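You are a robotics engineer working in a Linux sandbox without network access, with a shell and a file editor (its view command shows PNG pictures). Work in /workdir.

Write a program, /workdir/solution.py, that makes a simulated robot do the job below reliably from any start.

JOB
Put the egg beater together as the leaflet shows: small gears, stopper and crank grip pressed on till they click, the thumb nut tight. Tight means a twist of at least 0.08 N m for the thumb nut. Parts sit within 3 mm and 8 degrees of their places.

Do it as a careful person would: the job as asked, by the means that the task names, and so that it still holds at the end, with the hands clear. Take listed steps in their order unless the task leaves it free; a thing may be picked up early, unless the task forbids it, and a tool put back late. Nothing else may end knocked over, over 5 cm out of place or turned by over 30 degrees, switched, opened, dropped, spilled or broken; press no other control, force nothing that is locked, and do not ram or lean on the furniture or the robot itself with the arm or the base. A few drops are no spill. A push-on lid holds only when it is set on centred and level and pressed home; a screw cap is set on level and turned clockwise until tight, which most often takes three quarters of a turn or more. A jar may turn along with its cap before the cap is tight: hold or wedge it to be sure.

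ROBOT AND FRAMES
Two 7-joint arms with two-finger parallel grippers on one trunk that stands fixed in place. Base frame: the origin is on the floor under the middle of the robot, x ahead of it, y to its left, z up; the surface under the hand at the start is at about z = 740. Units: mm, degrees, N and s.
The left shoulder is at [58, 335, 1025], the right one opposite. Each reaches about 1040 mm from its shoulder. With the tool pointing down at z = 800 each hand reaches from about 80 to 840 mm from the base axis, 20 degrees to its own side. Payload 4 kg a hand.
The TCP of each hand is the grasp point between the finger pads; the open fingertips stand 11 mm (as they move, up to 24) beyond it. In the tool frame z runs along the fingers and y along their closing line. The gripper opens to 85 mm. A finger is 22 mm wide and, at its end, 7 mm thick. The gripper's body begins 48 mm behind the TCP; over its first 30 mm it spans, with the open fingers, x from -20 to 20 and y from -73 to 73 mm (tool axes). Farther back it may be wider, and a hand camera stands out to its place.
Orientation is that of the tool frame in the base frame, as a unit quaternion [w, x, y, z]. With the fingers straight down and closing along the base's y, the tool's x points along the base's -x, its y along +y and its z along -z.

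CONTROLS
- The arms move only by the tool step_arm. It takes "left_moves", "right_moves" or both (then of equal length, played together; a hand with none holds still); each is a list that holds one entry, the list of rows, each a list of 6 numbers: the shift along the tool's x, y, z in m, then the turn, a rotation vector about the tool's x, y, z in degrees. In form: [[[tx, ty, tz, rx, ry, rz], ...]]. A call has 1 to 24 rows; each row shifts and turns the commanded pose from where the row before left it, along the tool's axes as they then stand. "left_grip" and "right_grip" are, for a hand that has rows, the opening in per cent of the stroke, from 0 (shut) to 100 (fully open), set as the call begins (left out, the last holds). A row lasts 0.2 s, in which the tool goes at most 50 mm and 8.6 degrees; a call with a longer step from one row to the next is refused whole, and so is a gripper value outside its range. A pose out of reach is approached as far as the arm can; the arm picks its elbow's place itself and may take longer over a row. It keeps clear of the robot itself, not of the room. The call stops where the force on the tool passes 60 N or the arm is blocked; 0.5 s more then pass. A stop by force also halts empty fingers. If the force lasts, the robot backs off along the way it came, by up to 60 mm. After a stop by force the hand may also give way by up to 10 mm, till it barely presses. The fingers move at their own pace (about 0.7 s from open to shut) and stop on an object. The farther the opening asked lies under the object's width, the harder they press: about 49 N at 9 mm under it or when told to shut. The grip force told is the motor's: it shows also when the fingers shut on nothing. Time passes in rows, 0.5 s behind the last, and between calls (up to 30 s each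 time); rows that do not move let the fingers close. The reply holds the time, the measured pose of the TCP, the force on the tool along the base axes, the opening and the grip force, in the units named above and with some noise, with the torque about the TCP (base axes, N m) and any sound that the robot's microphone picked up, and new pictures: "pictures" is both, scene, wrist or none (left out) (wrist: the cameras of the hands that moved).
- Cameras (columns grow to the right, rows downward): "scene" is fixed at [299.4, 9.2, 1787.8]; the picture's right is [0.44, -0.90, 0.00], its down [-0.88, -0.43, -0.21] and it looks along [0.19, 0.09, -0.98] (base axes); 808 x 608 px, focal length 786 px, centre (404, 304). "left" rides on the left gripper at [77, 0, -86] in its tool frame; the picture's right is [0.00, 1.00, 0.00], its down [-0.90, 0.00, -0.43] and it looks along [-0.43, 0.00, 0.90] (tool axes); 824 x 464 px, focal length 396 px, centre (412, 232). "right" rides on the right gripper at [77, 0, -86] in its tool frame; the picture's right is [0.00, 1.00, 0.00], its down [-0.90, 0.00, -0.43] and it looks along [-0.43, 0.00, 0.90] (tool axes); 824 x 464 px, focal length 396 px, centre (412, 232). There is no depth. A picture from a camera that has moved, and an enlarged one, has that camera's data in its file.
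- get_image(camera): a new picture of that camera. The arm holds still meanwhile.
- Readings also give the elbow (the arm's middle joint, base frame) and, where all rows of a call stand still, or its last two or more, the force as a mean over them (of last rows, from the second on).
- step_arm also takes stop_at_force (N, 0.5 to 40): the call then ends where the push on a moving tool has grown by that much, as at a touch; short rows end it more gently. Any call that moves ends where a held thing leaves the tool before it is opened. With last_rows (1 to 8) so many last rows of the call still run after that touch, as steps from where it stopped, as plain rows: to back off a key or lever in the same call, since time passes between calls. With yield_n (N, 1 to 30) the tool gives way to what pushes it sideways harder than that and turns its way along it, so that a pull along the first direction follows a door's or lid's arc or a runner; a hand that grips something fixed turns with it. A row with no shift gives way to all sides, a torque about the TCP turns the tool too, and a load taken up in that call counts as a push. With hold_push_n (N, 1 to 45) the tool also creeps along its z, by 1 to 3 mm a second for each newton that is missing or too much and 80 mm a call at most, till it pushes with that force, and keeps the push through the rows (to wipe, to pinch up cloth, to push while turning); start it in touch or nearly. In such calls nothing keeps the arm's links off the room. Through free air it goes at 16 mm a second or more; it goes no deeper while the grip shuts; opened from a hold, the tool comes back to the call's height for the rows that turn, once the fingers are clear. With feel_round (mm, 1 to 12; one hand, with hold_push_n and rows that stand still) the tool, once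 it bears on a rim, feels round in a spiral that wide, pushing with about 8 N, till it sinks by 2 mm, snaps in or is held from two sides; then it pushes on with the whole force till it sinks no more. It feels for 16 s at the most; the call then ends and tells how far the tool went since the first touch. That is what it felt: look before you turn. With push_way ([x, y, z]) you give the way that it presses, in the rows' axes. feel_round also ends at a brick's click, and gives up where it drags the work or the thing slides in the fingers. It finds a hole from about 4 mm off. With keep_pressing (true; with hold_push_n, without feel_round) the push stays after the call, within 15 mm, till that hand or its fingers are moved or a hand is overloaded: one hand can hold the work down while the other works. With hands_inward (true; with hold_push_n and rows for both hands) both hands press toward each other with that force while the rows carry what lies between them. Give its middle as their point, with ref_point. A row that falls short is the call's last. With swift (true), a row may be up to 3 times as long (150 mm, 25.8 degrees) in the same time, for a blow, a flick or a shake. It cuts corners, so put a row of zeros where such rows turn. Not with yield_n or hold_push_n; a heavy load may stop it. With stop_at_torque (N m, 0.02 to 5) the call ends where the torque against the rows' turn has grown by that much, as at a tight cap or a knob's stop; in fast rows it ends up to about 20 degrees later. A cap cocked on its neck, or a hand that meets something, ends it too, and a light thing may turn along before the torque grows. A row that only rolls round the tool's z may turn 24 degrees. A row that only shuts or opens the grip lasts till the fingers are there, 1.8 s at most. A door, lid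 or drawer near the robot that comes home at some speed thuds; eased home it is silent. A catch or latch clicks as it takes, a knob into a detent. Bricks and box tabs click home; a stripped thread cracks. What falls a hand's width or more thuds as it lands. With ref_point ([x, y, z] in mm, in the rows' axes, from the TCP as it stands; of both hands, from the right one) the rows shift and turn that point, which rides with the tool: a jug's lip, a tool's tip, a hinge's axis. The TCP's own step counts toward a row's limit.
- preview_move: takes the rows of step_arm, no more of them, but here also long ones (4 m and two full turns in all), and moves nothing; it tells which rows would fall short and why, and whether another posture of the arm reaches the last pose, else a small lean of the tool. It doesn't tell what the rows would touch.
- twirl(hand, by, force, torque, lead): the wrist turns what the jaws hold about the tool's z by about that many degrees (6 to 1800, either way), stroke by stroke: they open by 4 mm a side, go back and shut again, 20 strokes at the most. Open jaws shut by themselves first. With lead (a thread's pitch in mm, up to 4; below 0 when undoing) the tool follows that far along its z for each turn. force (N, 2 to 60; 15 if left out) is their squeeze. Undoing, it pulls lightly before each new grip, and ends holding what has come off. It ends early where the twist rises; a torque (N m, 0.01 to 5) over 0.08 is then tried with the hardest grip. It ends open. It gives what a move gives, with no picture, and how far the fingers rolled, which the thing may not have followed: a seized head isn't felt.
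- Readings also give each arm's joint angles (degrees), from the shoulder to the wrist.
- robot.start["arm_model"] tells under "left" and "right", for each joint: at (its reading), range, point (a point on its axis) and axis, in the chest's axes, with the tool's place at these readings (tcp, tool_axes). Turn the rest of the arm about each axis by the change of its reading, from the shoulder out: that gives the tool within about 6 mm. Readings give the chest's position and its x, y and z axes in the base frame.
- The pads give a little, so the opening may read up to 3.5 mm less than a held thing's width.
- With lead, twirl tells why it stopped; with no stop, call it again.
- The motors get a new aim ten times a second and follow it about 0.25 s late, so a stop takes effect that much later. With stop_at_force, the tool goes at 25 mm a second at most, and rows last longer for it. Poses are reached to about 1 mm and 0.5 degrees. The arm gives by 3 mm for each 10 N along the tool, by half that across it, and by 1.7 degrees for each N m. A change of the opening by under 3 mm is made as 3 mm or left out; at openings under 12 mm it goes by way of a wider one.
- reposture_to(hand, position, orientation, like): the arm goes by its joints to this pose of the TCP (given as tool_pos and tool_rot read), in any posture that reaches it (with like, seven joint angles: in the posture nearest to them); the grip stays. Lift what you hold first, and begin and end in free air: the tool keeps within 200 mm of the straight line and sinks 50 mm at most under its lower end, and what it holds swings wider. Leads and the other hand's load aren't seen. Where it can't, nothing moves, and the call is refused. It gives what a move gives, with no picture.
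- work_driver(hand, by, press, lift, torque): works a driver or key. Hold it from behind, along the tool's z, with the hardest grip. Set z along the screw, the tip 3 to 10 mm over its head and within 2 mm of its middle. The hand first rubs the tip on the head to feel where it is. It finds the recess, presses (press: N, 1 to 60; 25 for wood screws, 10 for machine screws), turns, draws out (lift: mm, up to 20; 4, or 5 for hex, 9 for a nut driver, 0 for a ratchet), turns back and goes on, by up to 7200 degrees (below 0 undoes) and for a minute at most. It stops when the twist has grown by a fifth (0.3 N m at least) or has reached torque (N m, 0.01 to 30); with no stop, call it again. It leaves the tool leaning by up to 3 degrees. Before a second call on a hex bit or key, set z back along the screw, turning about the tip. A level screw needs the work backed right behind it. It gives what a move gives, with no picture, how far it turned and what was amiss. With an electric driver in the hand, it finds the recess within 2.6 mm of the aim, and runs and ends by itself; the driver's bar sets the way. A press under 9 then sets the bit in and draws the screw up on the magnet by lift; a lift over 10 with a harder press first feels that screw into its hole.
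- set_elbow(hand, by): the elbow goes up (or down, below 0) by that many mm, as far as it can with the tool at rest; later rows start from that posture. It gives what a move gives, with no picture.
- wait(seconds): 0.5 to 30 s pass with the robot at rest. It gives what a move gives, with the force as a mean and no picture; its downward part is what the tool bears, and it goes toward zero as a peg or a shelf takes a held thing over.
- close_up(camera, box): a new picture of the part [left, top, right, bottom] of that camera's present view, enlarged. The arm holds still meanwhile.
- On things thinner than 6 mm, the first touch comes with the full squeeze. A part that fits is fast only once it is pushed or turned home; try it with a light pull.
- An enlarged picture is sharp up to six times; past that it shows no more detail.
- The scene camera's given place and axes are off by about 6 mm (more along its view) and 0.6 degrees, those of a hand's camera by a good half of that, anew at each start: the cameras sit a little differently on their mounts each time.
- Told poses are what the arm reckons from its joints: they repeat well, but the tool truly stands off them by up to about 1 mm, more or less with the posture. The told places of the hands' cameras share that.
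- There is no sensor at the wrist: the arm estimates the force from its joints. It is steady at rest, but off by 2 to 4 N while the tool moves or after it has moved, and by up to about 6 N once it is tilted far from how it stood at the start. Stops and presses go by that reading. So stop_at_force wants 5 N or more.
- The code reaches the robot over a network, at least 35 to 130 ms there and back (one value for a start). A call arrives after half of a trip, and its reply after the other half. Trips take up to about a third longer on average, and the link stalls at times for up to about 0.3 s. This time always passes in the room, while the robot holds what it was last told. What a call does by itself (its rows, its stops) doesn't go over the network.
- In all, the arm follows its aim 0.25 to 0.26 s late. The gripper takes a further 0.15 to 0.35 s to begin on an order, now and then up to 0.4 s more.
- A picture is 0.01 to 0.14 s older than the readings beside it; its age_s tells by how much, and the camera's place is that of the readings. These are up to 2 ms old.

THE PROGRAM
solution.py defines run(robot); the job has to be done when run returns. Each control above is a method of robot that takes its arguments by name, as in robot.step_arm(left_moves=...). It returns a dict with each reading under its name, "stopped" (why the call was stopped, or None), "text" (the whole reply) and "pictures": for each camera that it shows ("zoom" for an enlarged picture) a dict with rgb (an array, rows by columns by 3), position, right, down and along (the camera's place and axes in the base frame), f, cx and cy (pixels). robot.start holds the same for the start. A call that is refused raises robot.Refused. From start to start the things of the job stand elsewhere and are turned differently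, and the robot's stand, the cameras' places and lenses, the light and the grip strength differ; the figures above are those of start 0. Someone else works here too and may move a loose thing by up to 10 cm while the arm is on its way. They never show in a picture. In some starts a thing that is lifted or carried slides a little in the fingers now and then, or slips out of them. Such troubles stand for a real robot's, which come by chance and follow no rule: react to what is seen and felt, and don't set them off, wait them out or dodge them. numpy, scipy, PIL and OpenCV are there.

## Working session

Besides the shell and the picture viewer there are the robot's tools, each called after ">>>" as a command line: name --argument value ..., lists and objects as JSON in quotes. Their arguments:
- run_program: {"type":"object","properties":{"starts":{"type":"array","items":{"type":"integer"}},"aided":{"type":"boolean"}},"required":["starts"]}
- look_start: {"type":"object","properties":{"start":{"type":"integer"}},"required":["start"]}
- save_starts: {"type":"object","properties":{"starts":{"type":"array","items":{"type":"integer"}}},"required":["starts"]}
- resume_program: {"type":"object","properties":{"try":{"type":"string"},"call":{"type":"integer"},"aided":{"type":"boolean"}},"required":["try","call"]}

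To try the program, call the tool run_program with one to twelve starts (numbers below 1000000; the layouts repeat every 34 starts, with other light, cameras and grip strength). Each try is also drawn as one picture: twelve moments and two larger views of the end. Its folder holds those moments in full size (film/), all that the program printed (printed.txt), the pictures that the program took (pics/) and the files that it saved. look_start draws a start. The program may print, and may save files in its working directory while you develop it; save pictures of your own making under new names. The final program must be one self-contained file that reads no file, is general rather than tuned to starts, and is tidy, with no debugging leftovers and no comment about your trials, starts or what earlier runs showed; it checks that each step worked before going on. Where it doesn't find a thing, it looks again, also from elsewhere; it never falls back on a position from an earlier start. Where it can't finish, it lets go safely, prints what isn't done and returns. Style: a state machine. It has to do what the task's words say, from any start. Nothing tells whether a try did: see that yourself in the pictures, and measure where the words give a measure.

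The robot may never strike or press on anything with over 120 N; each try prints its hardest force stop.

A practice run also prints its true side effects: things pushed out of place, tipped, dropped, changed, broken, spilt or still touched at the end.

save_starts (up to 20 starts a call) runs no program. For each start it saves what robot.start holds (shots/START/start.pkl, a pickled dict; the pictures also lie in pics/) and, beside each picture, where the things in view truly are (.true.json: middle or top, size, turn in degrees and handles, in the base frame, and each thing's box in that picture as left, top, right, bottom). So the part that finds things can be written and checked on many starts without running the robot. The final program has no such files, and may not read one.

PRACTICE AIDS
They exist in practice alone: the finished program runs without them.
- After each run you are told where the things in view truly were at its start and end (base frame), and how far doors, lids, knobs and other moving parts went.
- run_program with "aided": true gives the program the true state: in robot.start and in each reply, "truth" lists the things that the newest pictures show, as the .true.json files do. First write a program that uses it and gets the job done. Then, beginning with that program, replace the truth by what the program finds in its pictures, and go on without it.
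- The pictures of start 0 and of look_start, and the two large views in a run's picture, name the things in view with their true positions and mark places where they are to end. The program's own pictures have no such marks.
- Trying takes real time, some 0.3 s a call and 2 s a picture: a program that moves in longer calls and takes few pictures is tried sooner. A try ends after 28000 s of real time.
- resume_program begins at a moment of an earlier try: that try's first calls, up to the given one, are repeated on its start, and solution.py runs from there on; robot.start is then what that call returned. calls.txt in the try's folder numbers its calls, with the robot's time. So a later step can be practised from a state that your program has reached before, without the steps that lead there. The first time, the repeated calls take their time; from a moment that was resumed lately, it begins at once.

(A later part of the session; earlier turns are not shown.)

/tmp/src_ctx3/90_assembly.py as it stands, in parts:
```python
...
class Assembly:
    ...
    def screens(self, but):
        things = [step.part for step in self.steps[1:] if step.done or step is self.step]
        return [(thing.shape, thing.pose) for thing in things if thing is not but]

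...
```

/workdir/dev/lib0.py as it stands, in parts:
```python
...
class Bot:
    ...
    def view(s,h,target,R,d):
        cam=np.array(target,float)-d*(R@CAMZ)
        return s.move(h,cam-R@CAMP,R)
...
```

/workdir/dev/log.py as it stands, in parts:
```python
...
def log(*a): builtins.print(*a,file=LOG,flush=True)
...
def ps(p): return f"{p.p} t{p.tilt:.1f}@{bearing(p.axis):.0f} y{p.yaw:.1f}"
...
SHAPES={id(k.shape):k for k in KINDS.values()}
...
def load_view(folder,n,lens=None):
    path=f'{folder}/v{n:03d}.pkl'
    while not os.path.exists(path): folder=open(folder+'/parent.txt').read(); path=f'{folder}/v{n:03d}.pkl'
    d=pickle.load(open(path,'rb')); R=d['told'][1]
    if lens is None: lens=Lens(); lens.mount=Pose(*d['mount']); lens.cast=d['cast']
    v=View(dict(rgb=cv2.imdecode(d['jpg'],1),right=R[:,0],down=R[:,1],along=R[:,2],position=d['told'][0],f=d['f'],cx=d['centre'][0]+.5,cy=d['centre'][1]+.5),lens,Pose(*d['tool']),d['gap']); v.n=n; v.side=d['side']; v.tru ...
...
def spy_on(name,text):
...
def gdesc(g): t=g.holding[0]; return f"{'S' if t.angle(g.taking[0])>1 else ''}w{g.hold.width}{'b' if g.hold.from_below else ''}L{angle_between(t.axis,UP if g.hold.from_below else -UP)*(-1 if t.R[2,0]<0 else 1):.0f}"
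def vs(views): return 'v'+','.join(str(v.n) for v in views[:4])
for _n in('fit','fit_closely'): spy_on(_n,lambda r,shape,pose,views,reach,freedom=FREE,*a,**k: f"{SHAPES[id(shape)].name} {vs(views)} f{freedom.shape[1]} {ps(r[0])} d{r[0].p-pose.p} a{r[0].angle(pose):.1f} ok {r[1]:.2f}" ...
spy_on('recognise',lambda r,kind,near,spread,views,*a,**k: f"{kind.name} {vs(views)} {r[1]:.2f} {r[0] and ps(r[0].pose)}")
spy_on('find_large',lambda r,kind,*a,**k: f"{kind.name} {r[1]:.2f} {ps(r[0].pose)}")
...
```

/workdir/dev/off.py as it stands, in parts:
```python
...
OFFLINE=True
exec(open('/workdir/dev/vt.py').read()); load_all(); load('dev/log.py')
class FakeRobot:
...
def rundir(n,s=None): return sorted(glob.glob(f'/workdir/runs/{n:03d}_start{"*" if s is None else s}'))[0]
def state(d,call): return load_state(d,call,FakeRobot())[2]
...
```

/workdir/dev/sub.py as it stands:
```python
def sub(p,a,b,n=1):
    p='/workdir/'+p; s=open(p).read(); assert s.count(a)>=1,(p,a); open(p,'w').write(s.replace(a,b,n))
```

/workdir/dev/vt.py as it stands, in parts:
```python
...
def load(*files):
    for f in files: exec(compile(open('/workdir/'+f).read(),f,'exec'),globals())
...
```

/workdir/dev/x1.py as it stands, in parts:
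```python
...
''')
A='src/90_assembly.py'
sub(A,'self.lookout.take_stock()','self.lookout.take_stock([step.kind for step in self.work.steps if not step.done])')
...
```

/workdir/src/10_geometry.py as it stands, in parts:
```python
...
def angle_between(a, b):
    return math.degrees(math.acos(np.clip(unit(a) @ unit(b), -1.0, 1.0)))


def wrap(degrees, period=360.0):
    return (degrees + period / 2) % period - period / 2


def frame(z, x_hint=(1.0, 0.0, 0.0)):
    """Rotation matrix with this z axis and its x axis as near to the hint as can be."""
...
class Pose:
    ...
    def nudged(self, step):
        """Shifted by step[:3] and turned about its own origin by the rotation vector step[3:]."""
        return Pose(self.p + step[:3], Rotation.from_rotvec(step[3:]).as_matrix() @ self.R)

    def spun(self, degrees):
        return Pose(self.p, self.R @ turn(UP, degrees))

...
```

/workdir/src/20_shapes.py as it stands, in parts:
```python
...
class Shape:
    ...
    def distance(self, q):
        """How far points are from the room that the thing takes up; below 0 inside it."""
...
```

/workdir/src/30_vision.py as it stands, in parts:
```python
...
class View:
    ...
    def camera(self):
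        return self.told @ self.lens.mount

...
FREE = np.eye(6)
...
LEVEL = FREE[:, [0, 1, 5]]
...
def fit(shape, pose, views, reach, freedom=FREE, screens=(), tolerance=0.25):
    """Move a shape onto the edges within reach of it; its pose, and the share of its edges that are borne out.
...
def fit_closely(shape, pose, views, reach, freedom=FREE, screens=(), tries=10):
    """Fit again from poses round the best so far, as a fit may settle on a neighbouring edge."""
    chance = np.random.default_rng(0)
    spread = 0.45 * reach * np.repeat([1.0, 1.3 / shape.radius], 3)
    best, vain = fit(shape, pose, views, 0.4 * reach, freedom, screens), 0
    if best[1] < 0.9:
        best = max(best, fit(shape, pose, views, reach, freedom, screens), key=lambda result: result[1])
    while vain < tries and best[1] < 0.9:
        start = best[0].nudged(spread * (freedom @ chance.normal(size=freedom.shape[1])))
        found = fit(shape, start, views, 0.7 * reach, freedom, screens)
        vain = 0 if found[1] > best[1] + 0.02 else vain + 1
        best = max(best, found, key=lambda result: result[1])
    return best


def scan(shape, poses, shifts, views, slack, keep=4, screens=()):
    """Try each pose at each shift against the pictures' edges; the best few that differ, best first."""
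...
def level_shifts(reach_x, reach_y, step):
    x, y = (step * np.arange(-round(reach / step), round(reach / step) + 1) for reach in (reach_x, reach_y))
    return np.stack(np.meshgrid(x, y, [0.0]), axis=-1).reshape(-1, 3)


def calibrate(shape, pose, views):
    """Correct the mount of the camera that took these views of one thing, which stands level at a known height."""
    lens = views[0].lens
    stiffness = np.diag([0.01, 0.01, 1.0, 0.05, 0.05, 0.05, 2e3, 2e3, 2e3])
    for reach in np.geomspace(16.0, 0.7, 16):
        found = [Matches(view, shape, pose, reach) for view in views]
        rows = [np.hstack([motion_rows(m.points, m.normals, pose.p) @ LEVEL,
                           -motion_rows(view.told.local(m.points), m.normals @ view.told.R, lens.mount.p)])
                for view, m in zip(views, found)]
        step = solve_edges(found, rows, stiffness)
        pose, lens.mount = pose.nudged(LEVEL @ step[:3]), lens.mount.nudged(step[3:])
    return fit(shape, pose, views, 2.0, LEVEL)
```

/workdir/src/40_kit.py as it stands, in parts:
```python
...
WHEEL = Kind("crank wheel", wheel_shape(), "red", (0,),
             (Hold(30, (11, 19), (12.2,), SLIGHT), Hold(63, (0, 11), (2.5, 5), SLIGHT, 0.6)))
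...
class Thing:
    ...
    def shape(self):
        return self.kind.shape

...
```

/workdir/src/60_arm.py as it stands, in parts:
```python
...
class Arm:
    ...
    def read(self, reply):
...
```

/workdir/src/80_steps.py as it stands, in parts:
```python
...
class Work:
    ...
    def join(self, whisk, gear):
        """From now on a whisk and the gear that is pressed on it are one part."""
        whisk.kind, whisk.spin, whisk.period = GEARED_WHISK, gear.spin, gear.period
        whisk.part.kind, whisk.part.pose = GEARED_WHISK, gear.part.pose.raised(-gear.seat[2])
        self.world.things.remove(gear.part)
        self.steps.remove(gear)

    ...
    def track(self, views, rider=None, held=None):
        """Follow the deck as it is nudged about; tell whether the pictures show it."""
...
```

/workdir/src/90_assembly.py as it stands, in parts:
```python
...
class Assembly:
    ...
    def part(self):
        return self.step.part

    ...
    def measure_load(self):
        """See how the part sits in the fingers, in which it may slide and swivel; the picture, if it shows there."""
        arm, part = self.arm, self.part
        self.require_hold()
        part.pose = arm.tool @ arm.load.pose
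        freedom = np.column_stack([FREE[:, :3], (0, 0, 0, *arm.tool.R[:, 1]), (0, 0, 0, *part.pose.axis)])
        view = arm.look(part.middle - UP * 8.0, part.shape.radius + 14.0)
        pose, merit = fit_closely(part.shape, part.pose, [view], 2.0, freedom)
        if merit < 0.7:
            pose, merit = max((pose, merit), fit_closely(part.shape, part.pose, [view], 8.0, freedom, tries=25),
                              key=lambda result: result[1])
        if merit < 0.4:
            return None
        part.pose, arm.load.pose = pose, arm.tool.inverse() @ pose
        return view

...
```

View /workdir/v/a.png

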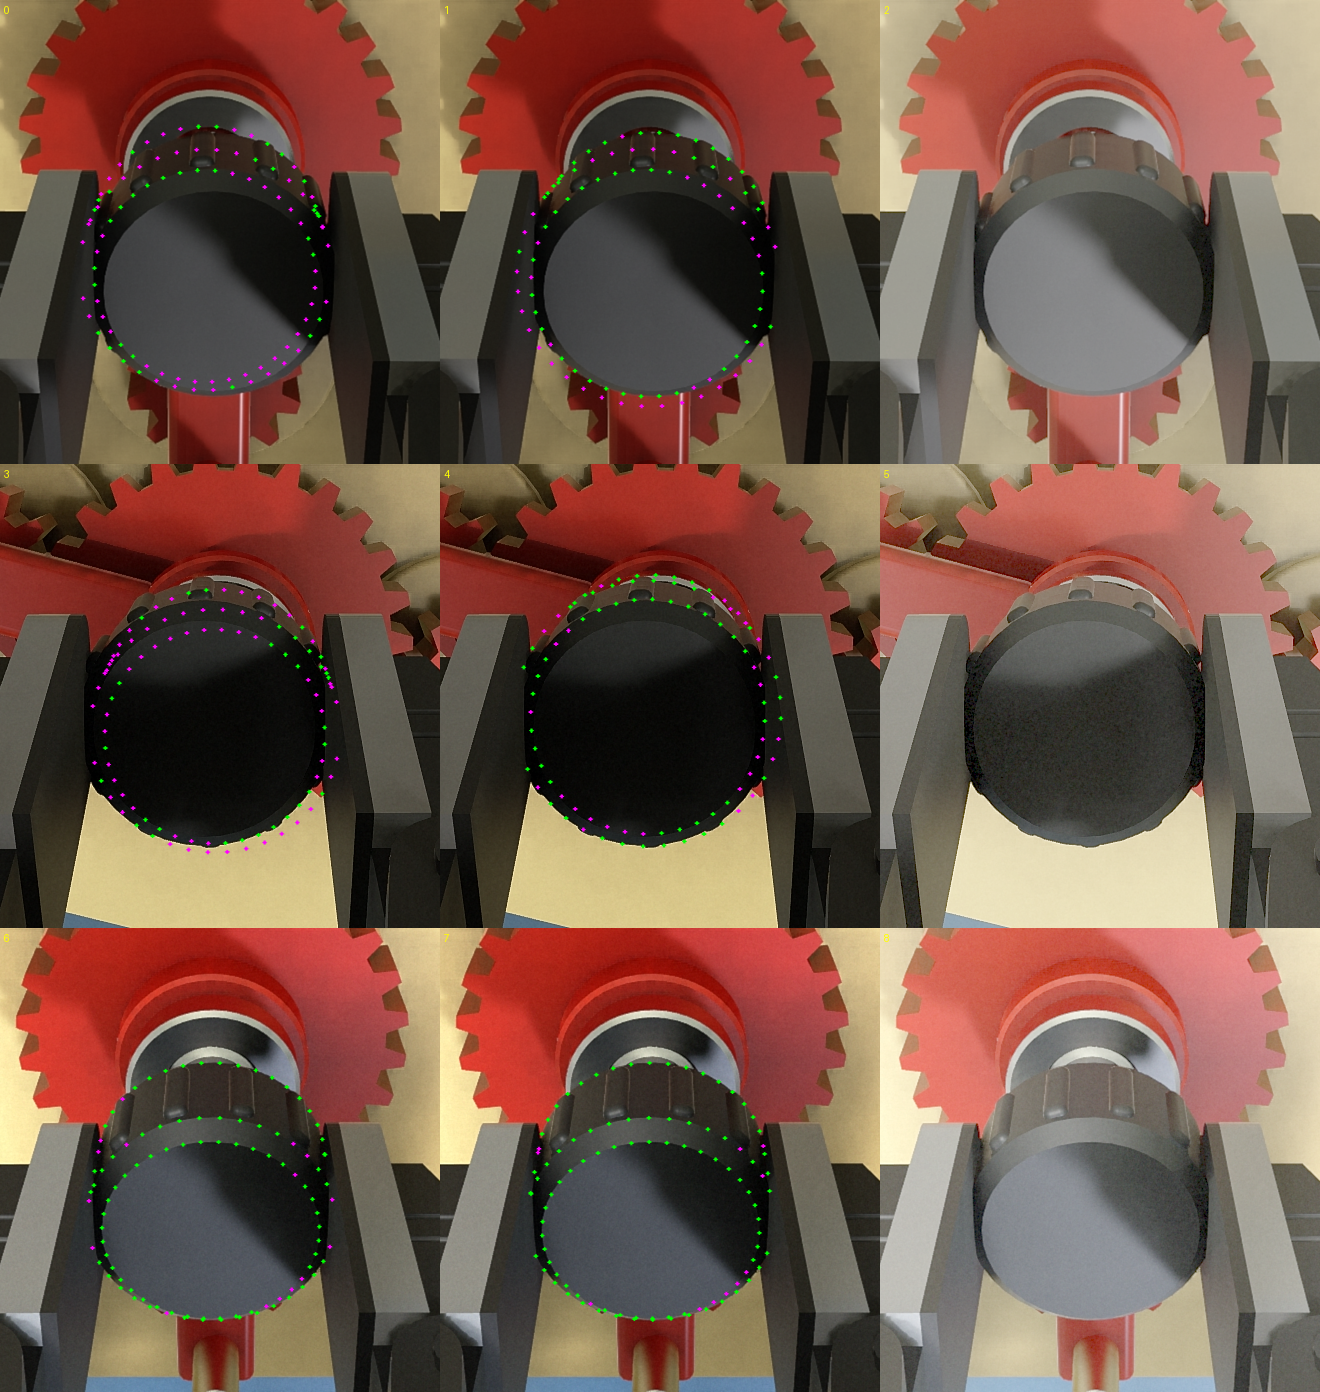

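```bash
cd /workdir; sed -n '1,200p' src/65_finding.py | sed -n '60,172p'; cat > /tmp/a.py <<'E'
exec(open('/workdir/dev/off.py').read())
import os,time
def new(shape,prior,view,freedom,swivel):
    across_=frame(prior.p-view.camera.p)
    shifts=level_shifts(5,5,0.5)@across_.T
    poses=[prior.nudged(np.concatenate([np.zeros(3),swivel*math.radians(a)])) for a in (0,-6,6,-12,12)]
    starts=scan(shape,poses,shifts,[view],0.35,4)
    best=max((fit(shape,s,[view],1.0,freedom) for s in [prior]+starts),key=lambda r:r[1])
    return max(best,fit_closely(shape,best[0],[view],2.0,freedom,tries=4),key=lambda r:r[1])
rows=[]
for d in sorted(glob.glob('/workdir/runs/029_*')+glob.glob('/workdir/runs/024_*')):
    txt=open(d+'/log.txt').read()
    for m in re.finditer(r'== align @(\d+) t\d+ .*\n +fit_closely [a-z ]+ v(\d+) .* ok ([\d.]+)\n(?: +fit_closely [a-z ]+ v\2 f5 .* ok ([\d.]+))?',txt):
        try: job=state(d,int(m[1]))
        except Exception as e: continue
        arm=job.arm
        if arm.load is None: continue
        v=load_view(d,int(m[2]),arm.lens); prior=arm.tool@arm.load.pose; shape=job.part.shape
        freedom = np.column_stack([FREE[:, :3], (0, 0, 0, *arm.tool.R[:, 1]), (0, 0, 0, *prior.axis)])
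        old=max(float(m[3]),float(m[4] or 0)); t=time.time()
        p,mm=new(shape,prior,v,freedom,arm.tool.R[:,1])
        rows.append((job.part.kind.name,old,mm))
        if abs(mm-old)>0.07 or mm<0.72: print(d[-11:],m[1],job.part.kind.name,gdesc(job.plan.grasp),f"old {old:.2f} new {mm:.2f} d{p.p-prior.p} t{p.tilt:.1f} {time.time()-t:.1f}s",flush=True)
print(len(rows))
E
timeout 560 python3 /tmp/a.py
```

```text
    steepest = {DECK: 40, WHEEL: 40, GEAR: 90, COLLAR: 90}.get(kind, 180)
    step = 8.0 if tilts else 15.0 if kind is WHISK else 18.0
    result = []
    for tilt in tilts or np.arange(0.0, steepest + 1, step):
        count = max(1, round(360 * math.sin(math.radians(tilt)) / step))
        result += [turn(heading(360 * k / count), tilt) @ turn(UP, spin) for k in range(count) for spin in spins]
    return result


def best_views(views, point, world, skip=()):
    """The views that show a point, the plainest first."""
    marks = point + ring(10.0, 0.0, 6)
    rated = []
    for view in views:
        shown = (view.frames(marks, 8.0) & ~view.fingers_hide(marks)).mean()
        if shown > 0.8:
            shown *= world.in_sight(marks, view.camera.p, skip)
            rated.append((shown * view.f / np.linalg.norm(view.camera.p - point), view))
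    rated.sort(key=lambda item: -item[0])
    return [view for worth, view in rated if worth > 0.4 * rated[0][0]]


def recognise(kind, near, spread, views, world, skip=()):
    """A part of this kind within spread of a place, whichever way it lies, and how well it fits.

    skip holds the part as it was thought to lie, if it has been seen before.
    """
    shape = kind.shape
    views = best_views(views, near, world, skip)[:4]
    if not views:
        return None, 0.0
    screens = world.screens(near, skip)
    slack = 0.1 * shape.radius ** 0.85 + 0.5 / float(views[0].scale(near))
    floors = world.floors_near(near)
    floors += [z for z in (thing.hull[:, 2].min() for thing in skip) if np.abs(np.subtract(floors, z)).min() > 3.0]
    floors.sort(key=lambda z: abs(z - near[2]))
    grid = level_shifts(spread, spread, slack)
    shifts = np.vstack([grid + UP * (floor - floors[0]) for floor in floors])

    def rated(pose, merit):
        thing = Thing(kind, pose)
        merit *= min(1.0, 0.2 + colour_share(thing, views))
        return thing, merit * math.exp(-(max(0.0, world.hovering(thing, skip) - 3.0) / 8.0) ** 2)

    def candidates(tilts, keep):
        poses = [resting(shape, R, near, floors[0]) for R in attitudes(kind, tilts)]
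        return scan(shape, poses, shifts, views[:2], slack, keep, screens)

    usual = [rated(*fit(shape, pose, views, 2.2 * slack, LEVEL, screens)) for pose in candidates(kind.rests, 4)]
    others = [rated(*fit(shape, pose, views, 2.2 * slack, FREE, screens)) for pose in candidates(None, 6)]
    usual, other = (max(results, key=lambda result: result[1]) for results in (usual, others))
    results = [rated(*fit_closely(shape, thing.pose, views, 2.0 * slack, FREE, screens))
               for thing in (usual[0], other[0], *skip)]
    thing, merit = max(results, key=lambda result: result[1])
    if thing.pose.tilt < 4.0 and 0 in kind.rests:
        thing.pose = fit(shape, Pose(thing.pose.p, frame(UP, thing.pose.R[:, 0])), views, 1.0, UPRIGHT, screens)[0]
    return thing, merit


def colour_spots(kind, views, world):
    """Places where the pictures show a patch of a part's colour, and of about its size, that is not explained."""
    area, lift = 2.0 * kind.shape.radius ** 2, min(0.45 * kind.shape.radius, 22.0)
    covered = any(deck.built_in for deck in world.all(DECK))
    places = []
    for view in views:
        known = [piece for thing in world.things if thing.kind not in (MAT_KIND, TUB) for piece in thing.pieces]
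        mask = has_colour(view.tints, kind) & ~view.fingers & ~view.cover(known, 2)
        mask = cv2.morphologyEx(mask.astype(np.uint8), cv2.MORPH_OPEN, disc(2))
        _, _, stats, centres = cv2.connectedComponentsWithStats(mask)
        for size, centre in zip(stats[1:, cv2.CC_STAT_AREA], centres[1:]):
            low, high = (view.on_level(centre, z + lift) for z in (MAT, MAT + DECK_OVER_TUB))
            place = high if covered and world.shelf(high) else low
            share = size / float(view.scale(place)) ** 2 / area
            if 0.05 < share < 5.0 and world.in_work_area(place):
                places.append((math.exp(-abs(math.log(share / 0.7))), place))
    spots = []
    for worth, place in sorted(places, key=lambda item: -item[0]):
        spot = next((spot for spot in spots if np.linalg.norm(spot[1] - place) < 0.9 * kind.shape.radius), None)
        if spot is None:
            spots.append([worth, place])
        else:
            spot[0] += worth
    return [place for _, place in sorted(spots, key=lambda spot: -spot[0])]


def outline_spots(kind, views, world, count):
    """Places where the pictures show the outline of a grey part standing upright."""
    mat = world.the(MAT_KIND)
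    places = mat.pose.apply(level_shifts(*WORK_AREA, 2.5) + UP * (MAT_THICKNESS - 2.0))
    places = places[world.distances(places + 8.0 * UP, ground=False) > 8.0]
    for deck in world.all(DECK):
        places = np.vstack([places, deck.pose.apply(level_shifts(87, 60, 2.5))])
    return [pose.apply(kind.shape.middle) for pose in
            scan(kind.shape, [Pose(mat.pose.p)], places - mat.pose.p, views, 2.5, count)]


def find_parts(kind, wanted, views, world, phantoms=()):
    """Look all over the work area for loose parts of a kind, but not where phantoms were; each with its merit."""
    spots = colour_spots(kind, views, world)[:wanted + 4 + len(phantoms)]
    if kind.colours == "grey":
        spots = outline_spots(kind, views, world, 4 + len(phantoms)) + spots[:3]
    found, known = [], (*phantoms, *world.all(kind), *world.all(GEARED_WHISK))
    for spot in spots:
        if any(merit > SURE and np.linalg.norm(thing.middle - spot) < kind.shape.radius for thing, merit in found):
            continue
        thing, merit = recognise(kind, spot, 0.45 * kind.shape.radius + 5.0, views, world)
        if merit < LIKELY or any(world.overlap(thing, other) for other in known):
            continue
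        if not any(world.overlap(thing, other) for other, m in found if m >= merit):
            found = [(other, m) for other, m in found if not world.overlap(thing, other)] + [(thing, merit)]
        if sum(merit > SURE for _, merit in found) >= wanted:
            break
    return sorted(found, key=lambda item: -item[1])[:wanted]
/024_start0 198 whisk w8L-40 old 0.81 new 0.71 d[-0.54 -1.24  0.41] t0.5 0.2s
/024_start0 237 whisk w8L-30 old 0.72 new 0.71 d[ 0.79 -0.54 -0.33] t1.5 0.2s
/024_start0 377 stopper w24L0 old 0.81 new 0.72 d[-0.83  0.79 -2.57] t2.3 0.1s
024_start16 497 collar w26L10 old 0.84 new 0.94 d[ 0.06 -0.56 -0.67] t1.0 0.2s
024_start23 193 whisk w8L50 old 0.70 new 0.85 d[ 0.44 -1.61  1.03] t1.4 0.2s
/024_start4 321 whisk w8L-40 old 0.80 new 0.68 d[-1.98 -0.73  2.3 ] t2.7 0.2s
/024_start5 643 collar w26L0 old 0.91 new 0.82 d[-0.15 -0.22 -0.92] t0.2 0.2s
029_start15 522 collar w26L0 old 0.56 new 0.56 d[-0.39  0.75  0.44] t2.6 0.2s
029_start18 185 whisk w8L40 old 0.79 new 0.92 d[ 0.61 -0.56 -3.28] t1.5 0.2s
029_start25 206 whisk w8L-30 old 0.72 new 0.69 d[-0.83 -0.85  0.21] t0.5 0.2s
029_start25 529 thumb nut w30L10 old 0.59 new 0.86 d[-0.95  1.67 -0.03] t0.5 0.2s
029_start25 1150 crank grip w23L60 old 0.92 new 0.69 d[-0.36 -0.96 -1.45] t2.4 0.2s
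029_start25 1349 crank grip w23L-70 old 0.71 new 0.89 d[-1.29  0.06 -0.89] t1.0 0.2s
029_start28 287 small gear w31L30 old 0.90 new 0.61 d[-1.01  0.15  1.75] t0.2 0.2s
029_start30 193 whisk w8L40 old 0.93 new 0.73 d[-0.86  2.34  0.37] t10.1 0.2s
029_start30 737 crank grip w23L70 old 0.75 new 0.91 d[-1.04 -0.7  -0.71] t1.2 0.1s
029_start45 322 small gear w31L20 old 0.70 new 0.95 d[ 0.89  1.56 -0.58] t0.5 0.1s
029_start45 412 stopper w24L20 old 0.95 new 0.88 d[-0.07  1.23 -3.19] t8.7 0.1s
029_start45 537 thumb nut w30L20 old 0.68 new 0.88 d[0.86 1.34 0.01] t1.0 0.2s
206
```

```bash
cd /workdir; cat > /tmp/a.py <<'E'
exec(open('/workdir/dev/off.py').read())
import os,time
def fit_closely2(shape, pose, views, reach, freedom=FREE, screens=(), tries=10):
    chance = np.random.default_rng(0)
    spread = 0.45 * reach * np.repeat([1.0, 1.3 / shape.radius], 3)
    best, vain = fit(shape, pose, views, 0.4 * reach, freedom, screens), 0
    if best[1] < 0.9:
        best = max(best, fit(shape, pose, views, reach, freedom, screens), key=lambda result: result[1])
    while vain < tries and best[1] < 0.9:
        start = (best[0], pose)[vain % 2].nudged(spread * (freedom @ chance.normal(size=freedom.shape[1])))
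        found = fit(shape, start, views, 0.7 * reach, freedom, screens)
        vain = 0 if found[1] > best[1] + 0.02 else vain + 1
        best = max(best, found, key=lambda result: result[1])
    return best
K=lambda r:r[1]
def A(shape,prior,view,freedom,swivel):
    shifts=level_shifts(5,5,0.5)@frame(prior.p-view.camera.p).T
    poses=[prior.nudged(np.concatenate([np.zeros(3),swivel*math.radians(a)])) for a in (0,-6,6,-12,12)]
    starts=scan(shape,poses,shifts,[view],0.35,4)
    best=(prior,0)
    for s in [prior]+starts:
        best=max(best,fit_closely2(shape,s,[view],2.0,freedom,tries=12),key=K)
        if best[1]>0.9: break
    return best
def B(shape,prior,view,freedom,swivel):
    best=(prior,0)
    for reach in (2.0,4.0,8.0):
        best=max(best,fit_closely2(shape,prior,[view],reach,freedom,tries=30),key=K)
        if best[1]>0.85: break
    return best
rows=[]
for d in sorted(glob.glob('/workdir/runs/029_*')+glob.glob('/workdir/runs/024_*')):
    txt=open(d+'/log.txt').read()
    for m in re.finditer(r'== align @(\d+) t\d+ .*\n +fit_closely [a-z ]+ v(\d+) .* ok ([\d.]+)\n(?: +fit_closely [a-z ]+ v\2 f5 .* ok ([\d.]+))?',txt):
        try: job=state(d,int(m[1]))
        except Exception as e: continue
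        arm=job.arm
        if arm.load is None: continue
        v=load_view(d,int(m[2]),arm.lens); prior=arm.tool@arm.load.pose; shape=job.part.shape
        freedom = np.column_stack([FREE[:, :3], (0, 0, 0, *arm.tool.R[:, 1]), (0, 0, 0, *prior.axis)])
        old=max(float(m[3]),float(m[4] or 0)); R=[];T=[]
        for f in (A,B):
            t=time.time(); R.append(f(shape,prior,v,freedom,arm.tool.R[:,1])); T.append(time.time()-t)
        ms=[old]+[r[1] for r in R]; rows.append(ms+T)
        if max(ms)-min(ms)>0.07 or max(ms)<0.72: print(d[-11:],m[1],job.part.kind.name,gdesc(job.plan.grasp),f"old {old:.2f}",' | '.join(f"{mm:.2f} d{p.p-prior.p} t{p.tilt:.1f}" for p,mm in R),flush=True)
rows=np.array(rows); print(len(rows),rows.mean(0),(rows[:,:3].max(1)[:,None]-rows[:,:3]>0.07).sum(0))
E
timeout 570 python3 /tmp/a.py
```

```text
/024_start0 377 stopper w24L0 old 0.81 0.86 d[-0.62  0.43  5.14] t30.7 | 0.88 d[-0.67  0.84  5.12] t30.5
/024_start0 745 crank grip w23L20 old 0.80 0.85 d[-0.91  0.   -1.37] t0.8 | 0.92 d[-1.28  0.14 -1.42] t1.5
024_start10 209 whisk w8L0 old 0.80 0.87 d[ 0.03 -0.37  1.01] t0.7 | 0.85 d[ 0.03 -0.37  1.05] t0.7
024_start23 193 whisk w8L50 old 0.70 0.86 d[ 0.44 -1.63  0.99] t1.3 | 0.85 d[ 0.42 -1.62  1.02] t1.4
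024_start31 410 stopper w24L0 old 0.80 0.85 d[-2.31 -0.81 -2.27] t5.5 | 0.88 d[-1.5   0.1   6.03] t29.7
/029_start1 495 stopper w24L0 old 0.81 0.93 d[-1.54 -1.86  5.98] t29.9 | 0.93 d[-1.67 -1.58  5.98] t29.9
029_start15 522 collar w26L0 old 0.56 0.61 d[-0.4   0.95  0.14] t2.6 | 0.58 d[-0.81  1.26 -0.49] t3.1
029_start18 185 whisk w8L40 old 0.79 0.92 d[ 0.58 -0.6  -3.52] t1.4 | 0.92 d[ 0.55 -0.65 -3.39] t1.3
029_start18 225 whisk w8L40 old 0.80 0.83 d[-0.08 -1.2  -4.42] t3.3 | 0.89 d[ 0.24 -1.38 -3.54] t0.3
/029_start2 751 crank grip w23L60 old 0.93 0.79 d[ 5.35 -2.23  2.8 ] t12.1 | 0.92 d[1.23 2.22 0.49] t5.4
/029_start2 859 crank grip w23L20 old 0.81 0.90 d[ 0.4   0.21 -0.68] t1.0 | 0.90 d[ 0.54  0.36 -0.67] t0.7
029_start25 529 thumb nut w30L10 old 0.59 0.87 d[-1.05  1.62  0.05] t0.7 | 0.83 d[-1.38  1.59  0.06] t2.0
029_start25 1150 crank grip w23L60 old 0.92 0.82 d[-1.65 -0.96 -0.88] t3.0 | 0.75 d[-1.57 -0.9  -0.91] t2.8
029_start25 1349 crank grip w23L-70 old 0.71 0.93 d[-1.33 -0.06 -0.88] t1.3 | 0.89 d[-1.5  -0.07 -0.92] t1.7
029_start30 737 crank grip w23L70 old 0.75 0.92 d[-1.1  -0.66 -0.68] t1.3 | 0.90 d[-1.06 -0.67 -0.67] t1.2
029_start45 322 small gear w31L20 old 0.70 0.95 d[ 0.88  1.59 -0.58] t0.6 | 0.95 d[ 0.88  1.59 -0.58] t0.6
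029_start45 503 collar w26L10 old 0.83 0.91 d[0.29 0.77 0.16] t1.8 | 0.88 d[-0.16  0.66 -0.58] t2.8
029_start45 537 thumb nut w30L20 old 0.68 0.87 d[0.89 1.51 0.02] t1.0 | 0.87 d[0.89 1.51 0.02] t1.0
/029_start7 439 stopper w24L0 old 0.78 0.89 d[-1.65  0.51 -2.33] t5.8 | 0.80 d[-2.23  0.65 -2.73] t4.2
206 [0.87 0.89 0.88 0.66 0.58] [16  2  2]
```

```bash
cd /workdir; cat > /tmp/e.py <<'E'
import sys; sys.path.insert(0,'dev')
from sub import sub
sub('src/30_vision.py','''    """Fit again from poses round the best so far, as a fit may settle on a neighbouring edge."""''',
'''    """Fit again from poses round the first and round the best so far, as a fit may settle on a neighbouring edge."""''')
sub('src/30_vision.py','''        start = best[0].nudged(spread * (freedom''','''        start = (best[0], pose)[vain % 2].nudged(spread * (freedom''')
sub('src/30_vision.py','''def calibrate(shape, pose, views):''','''def fit_held(shape, pose, view):
    """Fit a part in the fingers, in which it may slide and swivel; of like fits, the one that has moved least."""
    swivel = np.concatenate([np.zeros(3), view.tool.R[:, 1]])
    freedom = np.column_stack([FREE[:, :3], swivel, (0, 0, 0, *pose.axis)])
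    shifts = level_shifts(5, 5, 0.5) @ frame(pose.p - view.camera.p).T
    starts = scan(shape, [pose.nudged(swivel * angle) for angle in (0.0, -0.1, 0.1, -0.2, 0.2)], shifts, [view], 0.35)
    found = [fit_closely(shape, pose, [view], reach, freedom, tries=24) for reach in (2.0, 4.0, 8.0)]
    found += [fit_closely(shape, start, [view], 2.0, freedom) for start in starts]
    return max(found, key=lambda result: result[1] - 0.01 * result[0].distance(pose)
               - 0.004 * angle_between(result[0].axis, pose.axis))


def calibrate(shape, pose, views):''')
sub('src/90_assembly.py','''        """See how the part sits in the fingers, in which it may slide and swivel; the picture, if it shows there."""''',
'''        """See how the part sits in the fingers; the picture, if it shows there."""''')
sub('src/90_assembly.py','''        freedom = np.column_stack([FREE[:, :3], (0, 0, 0, *arm.tool.R[:, 1]), (0, 0, 0, *part.pose.axis)])
''','')
sub('src/90_assembly.py','''        pose, merit = fit_closely(part.shape, part.pose, [view], 2.0, freedom)
        if merit < 0.7:
            pose, merit = max((pose, merit), fit_closely(part.shape, part.pose, [view], 8.0, freedom, tries=25),
                              key=lambda result: result[1])
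''','''        pose, merit = fit_held(part.shape, part.pose, view)
''')
sub('dev/log.py','''spy_on('recognise',''','''spy_on('fit_held',lambda r,shape,pose,view: f"{SHAPES[id(shape)].name} {vs([view])} {ps(r[0])} d{r[0].p-pose.p} a{angle_between(r[0].axis,pose.axis):.1f} ok {r[1]:.2f}")
spy_on('recognise',''')
E
python3 /tmp/e.py; cat > /tmp/a.py <<'E'
exec(open('/workdir/dev/off.py').read())
import os,time
rows=[]
for d in sorted(glob.glob('/workdir/runs/029_*')):
    txt=open(d+'/log.txt').read()
    for m in re.finditer(r'== align @(\d+) t\d+ .*\n +fit_closely [a-z ]+ v(\d+) .* ok ([\d.]+)\n(?: +fit_closely [a-z ]+ v\2 f5 .* ok ([\d.]+))?',txt):
        try: job=state(d,int(m[1]))
        except Exception as e: continue
        arm=job.arm
        if arm.load is None: continue
        v=load_view(d,int(m[2]),arm.lens); prior=arm.tool@arm.load.pose; shape=job.part.shape
        old=max(float(m[3]),float(m[4] or 0)); t=time.time()
        p,mm=fit_held(shape,prior,v); rows.append((old,mm,time.time()-t))
        if mm<old-0.04 or mm<0.72 or p.tilt>5 or p.distance(prior)>3.5: print(d[-11:],m[1],job.part.kind.name,gdesc(job.plan.grasp),f"old {old:.2f} {mm:.2f} d{p.p-prior.p} t{p.tilt:.1f}",flush=True)
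print(np.mean(rows,0))
E
timeout 570 python3 /tmp/a.py > /tmp/a.out &
cat > /tmp/b.py <<'E'
exec(open('/workdir/dev/off.py').read())
import os,time
for s in (25,18,6,1,15,7):
    d=rundir(29,s); txt=open(d+'/log.txt').read(); out=[]
    for m in re.finditer(r'== (align|check) @(\d+) t\d+ (collar|thumb nut|crank grip).*\n(?: +[^=].*\n)*? +fit deck v([\d,]+) ',txt):
        job=state(d,int(m[2])); work=job.work
        if not os.path.exists(f'{d}/v{int(m[4].split(",")[0]):03d}.pkl'): continue
        V=[load_view(d,int(n)) for n in m[4].split(',')]
        for v in V: v.lens=job.arms[v.side=='right'].lens
        if m[1]=='align' and job.arm.load is not None: job.part.pose=job.arm.tool@job.arm.load.pose
        if not work.track(V,held=job.part): continue
        wheel=next(st for st in work.steps if st.kind is WHEEL); T={x['name']:x for x in V[0].truth}
        if 'crank wheel' not in T: continue
        true=(T['crank wheel']['yaw']-T['gear deck']['yaw']+90)%180-90
        seat=work.seat(wheel); scr=work.screens(wheel.part,job.part)
        R=[(fit(WHEEL.shape,seat.spun(a),V,1.5,LEVEL,scr)) for a in range(-21,22,3)]
        R=sorted(((round(mm,2),round(wrap(p.yaw-seat.yaw,360),1)) for p,mm in R),reverse=True)
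        second=next((r for r in R if abs(r[1]-R[0][1])>3),None)
        out.append(f"{m[1][0]}{m[3][-4:]} T{true:.0f} {R[0][1]} {R[0][0]}/{second[0]}"+(' <<<' if abs(R[0][1]-true)>2 else ''))
    print(s,' | '.join(out),flush=True)
E
timeout 560 python3 /tmp/b.py; wait; cat /tmp/a.out
```

```text
25 allar T0 -0.0 0.85/0.74 | cllar T0 -0.1 0.83/0.7 | a nut T0 -0.2 0.89/0.86 | a nut T3 3.2 0.86/0.82 | c nut T4 4.0 0.86/0.69 | c nut T5 4.4 0.83/0.69 | agrip T5 4.5 0.89/0.81 | agrip T5 5.4 0.86/0.82 | cgrip T5 5.5 0.84/0.77 | agrip T5 18.8 0.66/0.66 <<< | cgrip T6 6.0 0.84/0.75 | agrip T6 19.7 0.86/0.86 <<< | cgrip T6 6.5 0.83/0.75 | agrip T6 -9.2 0.43/0.43 <<< | cgrip T6 6.6 0.8/0.73 | agrip T6 10.3 0.36/0.35 <<< | cgrip T6 6.3 0.83/0.75
18 allar T0 -13.6 0.82/0.81 <<< | cllar T0 0.2 0.82/0.64 | a nut T0 0.1 0.78/0.64 | c nut T3 3.4 0.83/0.65 | c nut T3 3.0 0.81/0.67 | agrip T3 6.6 0.52/0.51 <<< | agrip T6 5.0 0.5/0.49 | agrip T7 7.4 0.55/0.47 | cgrip T6 6.1 0.8/0.66 | cgrip T5 5.2 0.8/0.69
6 allar T1 0.1 0.87/0.86 | cllar T1 0.2 0.85/0.63 | a nut T1 0.1 0.93/0.76 | c nut T0 0.2 0.88/0.71 | c nut T2 1.9 0.85/0.69 | agrip T2 22.4 0.73/0.63 <<< | cgrip T2 2.3 0.85/0.73 | cgrip T4 4.3 0.82/0.72
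1 allar T0 0.6 0.79/0.76 | cllar T0 0.2 0.84/0.7 | a nut T0 0.2 0.81/0.66 | c nut T0 0.2 0.86/0.7 | c nut T1 0.5 0.85/0.69 | agrip T1 0.7 0.74/0.66 | cgrip T1 0.9 0.83/0.71 | cgrip T2 1.5 0.78/0.66
15 allar T0 -13.7 0.88/0.87 <<< | cllar T0 0.2 0.83/0.7 | a nut T0 0.2 0.9/0.81 | c nut T1 0.1 0.82/0.71 | c nut T1 1.1 0.82/0.64 | c nut T2 1.7 0.83/0.66 | agrip T2 2.0 0.8/0.6 | cgrip T1 1.2 0.8/0.74 | cgrip T0 -0.8 0.83/0.72
7 allar T0 -0.0 0.85/0.83 | cllar T0 0.5 0.63/0.53 | a nut T0 0.6 0.87/0.74 | c nut T1 0.3 0.75/0.61 | c nut T1 0.4 0.77/0.62 | agrip T1 0.3 0.78/0.71 | cgrip T1 1.0 0.69/0.62 | cgrip T0 -0.9 0.73/0.64
/029_start1 495 stopper w24L0 old 0.81 0.84 d[-2.18 -2.19 -2.31] t2.8
029_start15 522 collar w26L0 old 0.56 0.58 d[-0.81  1.26 -0.49] t3.1
029_start18 185 whisk w8L40 old 0.79 0.92 d[ 0.58 -0.6  -3.51] t1.4
029_start18 225 whisk w8L40 old 0.80 0.91 d[-0.12 -1.19 -4.27] t1.1
029_start18 406 stopper w24L-30 old 0.78 0.77 d[ 1.81  0.32 -1.39] t8.4
029_start18 793 crank grip w23L-50 old 0.80 0.83 d[-4.2  -1.29  5.35] t4.9
/029_start2 356 stopper w24L20 old 0.89 0.93 d[-0.39  1.34 -4.13] t0.1
/029_start2 751 crank grip w23L60 old 0.93 0.93 d[1.21 2.2  0.54] t5.3
029_start25 918 crank grip w23L50 old 0.87 0.87 d[-2.1   2.99  0.91] t6.1
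029_start25 1150 crank grip w23L60 old 0.92 0.78 d[-1.72 -0.6  -0.69] t2.6
029_start28 124 deck w14L20 old 0.90 0.92 d[ 0.69 -0.39 -6.4 ] t0.4
029_start30 193 whisk w8L40 old 0.93 0.88 d[-1.06  2.53  0.96] t3.3
029_start45 412 stopper w24L20 old 0.95 0.95 d[ 0.16  1.13 -3.21] t10.3
/029_start7 439 stopper w24L0 old 0.78 0.83 d[-1.66  0.53 -2.34] t5.8
/029_start7 474 stopper w24L0 old 0.92 0.92 d[-0.58  0.44  3.84] t6.6
[0.87 0.89 1.34]
```

```bash
cd /workdir; sed -n '/== next_step.*crank wheel/,$p' runs/029_start1/log.txt | sed -n '/collar/,$p' | head -48 | sed -E 's/ +/ /g; s/\[ /[/g' | cut -c1-220; sed -n '/== align.*deck/,/== check/p' runs/029_start18/log.txt | sed -E 's/ +/ /g; s/\[ /[/g'| cut -c1-220; cat src/45_gripper.py src/70_views.py
```

```text
== locate @563 t1455 collar on the post 
 recognise collar v125,126 0.72 [504.16 -103.25 755.07] t49.7@96 y3.5
== choose_grasp @572 t1470 collar on the post 
== pick @572 t1471 collar on the post left cost 17.7 w26L-60 relay False way [0. 0. 1.] tool-tilt 18
 #577 step_arm l {'left_grip': 42.4} -> [486.6 -111.1 847.7] F[-3.8 -1. 31. ] M[0.01 -0.94 0.06] gap 42.5 g8.9 
 #578 step_arm l {'left_grip': 42.4} -> [487.5 -100.6 815. ] F[-0.5 -2.8 20. ] M[-0.23 0.12 0.25] gap 87.1 g0.4 
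== recover @578 t1489 collar on the post TROUBLE the left arm fell short at pick:2191 travel:1224 go:1143
== next_step @580 t1507 collar on the post 
== locate @580 t1507 collar on the post 
 recognise collar v127,128 0.74 [503.97 -101.45 751.84] t48.3@94 y-2.5
== choose_grasp @588 t1519 collar on the post 
== pick @588 t1520 collar on the post right cost 18.1 w26L-70 relay False way [0. 0. 1.] tool-tilt 23
 #589 preview short
 #591 step_arm r {'right_gri': 42.4} -> [497.9 -133.6 875.2] F[-3.5 -0.2 -0.5] M[0.07 -0.59 -0.45] gap 36.0 g0.0 
 #592 step_arm r {'right_gri': 42.4} -> [490. -113.1 851.5] F[-2.7 0.1 1.5] M[0.07 -0.63 -0.39] gap 37.5 g0.8 STOP the force on the tool passed its limit at 75 N (the readings are from stops so far: 1, the hardest at 75 
== recover @592 t1531 collar on the post TROUBLE the right arm was stopped in row 17 (right hand): the force on the tool passed its limit at 75 N (the readings are from after the stop); the commanded pose is now the meas
 #593 step_arm r {'right_gri': 55.9} -> [490.5 -113.6 851.4] F[-1.9 1.5 0.4] M[-0.21 -0.54 -0.33] gap 48.4 g0.1 stops so far: 1, the hardest at 75 N
 #594 step_arm r {} -> [484.9 -131.2 892.1] F[-3.5 0.7 -2.9] M[-0.03 -0.5 -0.51] gap 47.1 g0.1 stops so far: 1, the hardest at 75 N
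== look_afresh @594 t1539 collar on the post 
 #596 step_arm r {'right_gri': 100.0} -> [503. -101.5 1061.3] F[-0.1 0.8 -1.3] M[-0.14 -0.15 -0.09] gap 85.2 g0.0 stops so far: 1, the hardest at 75 N
 #599 step_arm r {'right_gri': 100.0} -> [506.2 18.5 1075. ] F[-1.5 -0.3 -0.8] M[-0.11 -0.34 -0.19] gap 85.2 g0.2 stops so far: 1, the hardest at 75 N
 find_large deck plate 1.00 [504.48 -17.32 833.47] t0.0@0 y93.2
 fit_closely deck v129,130 f3 [504.43 -17.22 833. ] t0.0@0 y93.2 d[-0.05 0.1 0. ] a0.1 ok 0.88
 fit deck v129,130 f4 [504.47 -17.3 833.89] t0.0@0 y93.2 d[0.04 -0.08 0.89] a0.0 ok 0.88
 #602 step_arm r {} -> [376.9 -519.6 1070.7] F[-3.1 0.2 -1. ] M[0.03 -0.47 -0.12] gap 85.2 g0.0 stops so far: 1, the hardest at 75 N
 #604 step_arm l {'left_grip': 100.0} -> [435.6 170.7 1056. ] F[-1. 1.1 -1.1] M[-0.01 -0.29 0.05] gap 85.2 g0.0 stops so far: 1, the hardest at 75 N
 #607 step_arm l {'left_grip': 100.0} -> [539.5 368.1 1057.1] F[-0.4 0. -0.6] M[-0.06 -0.05 0.05] gap 85.2 g0.1 stops so far: 1, the hardest at 75 N
 #610 step_arm l {'left_grip': 100.0} -> [696.3 147.4 1058. ] F[-0.1 0.6 -1.7] M[-0.14 -0.25 0.05] gap 85.2 g0.1 stops so far: 1, the hardest at 75 N
 #613 step_arm l {} -> [377.9 518.7 1069. ] F[-2.1 0. 0. ] M[-0.1 -0.42 0.24] gap 85.2 g0.0 stops so far: 1, the hardest at 75 N
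 #615 step_arm r {'right_gri': 100.0} -> [429.5 -388.9 1057.2] F[-0.9 -1.8 -2.2] M[0.21 -0.37 -0.2 ] gap 85.2 g0.0 stops so far: 1, the hardest at 75 N
 #618 step_arm r {'right_gri': 100.0} -> [528.4 -590.8 1057.7] F[-1.4 -0.6 -1.6] M[-0.04 -0.28 -0.07] gap 85.2 g0.0 stops so far: 1, the hardest at 75 N
 #621 step_arm r {'right_gri': 100.0} -> [690.5 -371.8 1057.2] F[-0.1 0.2 -3. ] M[-0.01 -0.26 -0.16] gap 85.2 g0.1 stops so far: 1, the hardest at 75 N
== take_stock @622 t1574 collar on the post 
 find_large mat 0.90 [525.49 -109.77 740. ] t0.0@0 y-0.8
 fit leaflet v131,132,133,134 f3 [757.43 -72.2 740. ] t0.0@0 y-7.2 d[-0.1 -0.03 0. ] a0.1 ok 0.85
 fit whisk stand v131,132,133,134 f3 [621.21 -345.05 748. ] t0.0@0 y89.8 d[-1.64 0.84 0. ] a0.3 ok 0.97
 find_parts crank grip [('[271.99 20.56 743.55] t73.0@-89 y2.5', 0.75)]
 find_parts thumb nut [('[658.85 -171.92 747.14] t0.0@0 y1.6', 0.69)]
 find_parts collar [('[511.64 64.68 753.83] t76.5@-87 y4.0', 0.62)]
 #624 step_arm r {} -> [379. -520.2 1069.8] F[-0.7 0.1 -0.4] M[0.08 -0.08 -0.02] gap 85.2 g0.1 stops so far: 1, the hardest at 75 N
 #626 step_arm l {'left_grip': 100.0} -> [287.4 4.7 836.4] F[-2. 1. -1.1] M[-0.19 -0.32 0.04] gap 85.2 g0.0 stops so far: 1, the hardest at 75 N
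 #629 step_arm l {'left_grip': 100.0} -> [271.7 18.5 836.2] F[-0.8 0.7 -1. ] M[-0.16 -0.21 0.1 ] gap 85.2 g0.1 stops so far: 1, the hardest at 75 N
 recognise crank grip v137,138 0.16 [285.61 -9.05 773.63] t173.4@82 y1.6
 #632 step_arm l {} -> [379.5 521.7 1068.6] F[-1.5 0.7 -0.2] M[-0.1 -0.26 0.09] gap 85.2 g0.0 stops so far: 1, the hardest at 75 N
 #634 step_arm r {'right_gri': 100.0} -> [665.8 -192.8 838.6] F[-2.4 -0.1 -1.4] M[0.05 -0.46 -0.08] gap 85.2 g0.1 stops so far: 1, the hardest at 75 N
 #637 step_arm r {'right_gri': 100.0} -> [654.2 -151.7 839.5] F[0.1 -1.9 -0.6] M[0.21 -0.15 -0.09] gap 85.2 g0.1 stops so far: 1, the hardest at 75 N
 recognise thumb nut v139,140 0.91 [657.28 -171.27 748.42] t0.0@0 y0.4
 #640 step_arm r {} -> [378.5 -519.6 1069.1] F[-1.8 -2.2 -1. ] M[0.26 -0.36 -0.04] gap 85.2 g0.0 stops so far: 1, the hardest at 75 N
== align @149 t680 deck on the tub 
 fit_closely deck v43 f5 [501.47 41.19 848.85] t0.1@123 y160.5 d[0.91 -1.54 -0.44] a0.2 ok 0.91
== set_down @153 t684 deck on the tub 
 height 10.35
 height 10.35
 #157 step_arm l {'stop_at_f': 8.0} -> [498.7 40.6 866.9] F[2.7 0.8 -0.6] M[-0.05 0.52 -0.04] gap 14.0 g40.5 STOP the force on the tool passed its limit at 60 N (the readings are from stops so far: 1, the hardest at 60 N
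 height -0.35
 height -0.35
 #158 step_arm l {'left_grip': 28.2} -> [498.9 40.9 867.2] F[2.9 0.5 0.4] M[-0.02 0.52 -0.07] gap 23.6 g0.0 stops so far: 1, the hardest at 60 N
 #159 step_arm l {} -> [496.4 34.2 912.1] F[1.1 0.6 -0.7] M[0.08 0.34 0.06] gap 23.6 g0.0 stops so far: 1, the hardest at 60 N
== check @159 t693 deck on the tub 


# ---------------------------------------------------------------------------
# The gripper (tool frame)
# ---------------------------------------------------------------------------

STROKE = 85.0
PAD_WIDTH = 22.0
WRIST_TO_TCP = 309.0
FINGERS_DOWN = np.diag([-1.0, 1.0, -1.0])
CAMERA_IN_TOOL = Pose((77.0, 0.0, -86.0), frame((-0.4314, 0.0, 0.9021), (0.0, 1.0, 0.0)))


def fingertip(gap):
    """How far the fingertips stand beyond the TCP; they swing on links."""
    link = 57.15
    return 24.4 - link + math.sqrt(link ** 2 - (gap / 2 - 5.7) ** 2)


@functools.lru_cache(maxsize=64)
def finger_blocks(gap, play=0.0):
    """Boxes round both fingers, from their tips back to the knuckles, as they open from gap by play."""
    inner, outer, tip = gap / 2, (gap + play) / 2, fingertip(gap)
    knuckle = float(np.interp(gap + play, (0.0, 34.0, STROKE), (63.0, 68.0, 75.0)))
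    one = [((-11, inner, tip - 7), (11, outer + 7.5, tip)),
           ((-11, inner, tip - 38), (11, outer + 13, tip - 7)),
           ((-14, inner + 1, tip - 42), (14, outer + 22, tip - 27)),
           ((-20, inner - 2, tip - 62), (20, outer + 33, tip - 39)),
           ((-20, 0, -60), (20, (outer + 33 + knuckle) / 2, tip - 58)),
           ((-22, 0, -98), (22, knuckle, -48))]
    other = [((low[0], -high[1], low[2]), (high[0], -low[1], high[2])) for low, high in one]
    return np.array(one + other, float)


@functools.lru_cache(maxsize=None)
def gripper_skin(gap, play=0.0):
    """Points all over the gripper, its camera and the wrist."""
    parts = [box_skin(low, high, 4.5 if high[0] < 12 else 11.0) for low, high in finger_blocks(gap, play)]
    housings = [((35, -16, -145), (100, 16, -83)), ((-59, -22, -127), (-30, 22, -83)),
                ((-40, -50, -172), (82, 50, -141))]
    parts += [box_skin(np.array(low), np.array(high), 14.0) for low, high in housings]
    parts += [ring(40.0, z, 16) for z in (-88, -104, -122)]
    parts += [ring(50.0, z, 12) for z in range(-190, -380, -30)]
    return np.vstack(parts)


# ---------------------------------------------------------------------------
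# Choosing where to look from
# ---------------------------------------------------------------------------

def slanted(slant, azimuth):
    """The unit vector that leans so many degrees from the vertical towards an azimuth."""
    return math.cos(math.radians(slant)) * UP + math.sin(math.radians(slant)) * heading(azimuth)


SIGHT_LINES = [UP] + [slanted(slant, azimuth) for slant in (15, 30, 45) for azimuth in range(0, 360, 30)]


def move_to_view(arm, point, distance, cost, thing=None):
    """Put the camera where it faces a point from that distance, or farther if it must; cost rates a camera's pose."""
    world, choices = arm.world, []
    for back, farther in itertools.product(SIGHT_LINES, (0.0, 50.0, 110.0) if thing else (0.0,)):
        eye = point + (distance + farther) * back
        hidden = 1.0 - (world.shows(thing, eye) if thing else world.in_sight(point[None], eye))
        for roll in range(0, 360, 30):
            camera = Pose(eye, frame(-back, heading(roll)))
            tool = camera @ CAMERA_IN_TOOL.inverse()
            strain = arm.strain(tool)
            if strain < 0.95:
                effort = strain + angle_between(tool.axis, -UP) / 90 + tool.angle(arm.tool) / 200
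                choices.append((cost(camera) + 6.0 * hidden + effort + farther / 35, tool))
    tries = 0
    for _, tool in sorted(choices, key=lambda choice: choice[0]):
        if world.clearance([tool], gripper_skin(round(STROKE)), (), Arm.TRAVEL_MARGIN)[0] >= Arm.TRAVEL_MARGIN:
            try:
                return arm.travel(tool, opening=STROKE if arm.load is None else None)
            except OutOfReach:
                tries += 1
                if tries == 3:
                    break
    raise OutOfReach(f"the {arm.side} camera cannot be brought over that place")


def overhead(camera):
    """Straight down, with the picture's top away from the robot."""
    return angle_between(camera.axis, -UP) / 12 + angle_between(camera.R[:, 0], heading(-90)) / 25


def towards(back, roll):
    """A cost that asks for a view from one direction, with the picture's right along a heading."""
    return lambda camera: angle_between(-camera.axis, back) / 10 + angle_between(camera.R[:, 0], heading(roll)) / 25


def apart_from(views):
    """A cost that asks for a steep view well apart from some others."""
    def cost(camera):
        nearest = min((angle_between(camera.axis, view.camera.axis) for view in views), default=90.0)
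        return max(0.0, 42.0 - nearest) / 6 + abs(angle_between(camera.axis, -UP) - 25.0) / 30
    return cost
```

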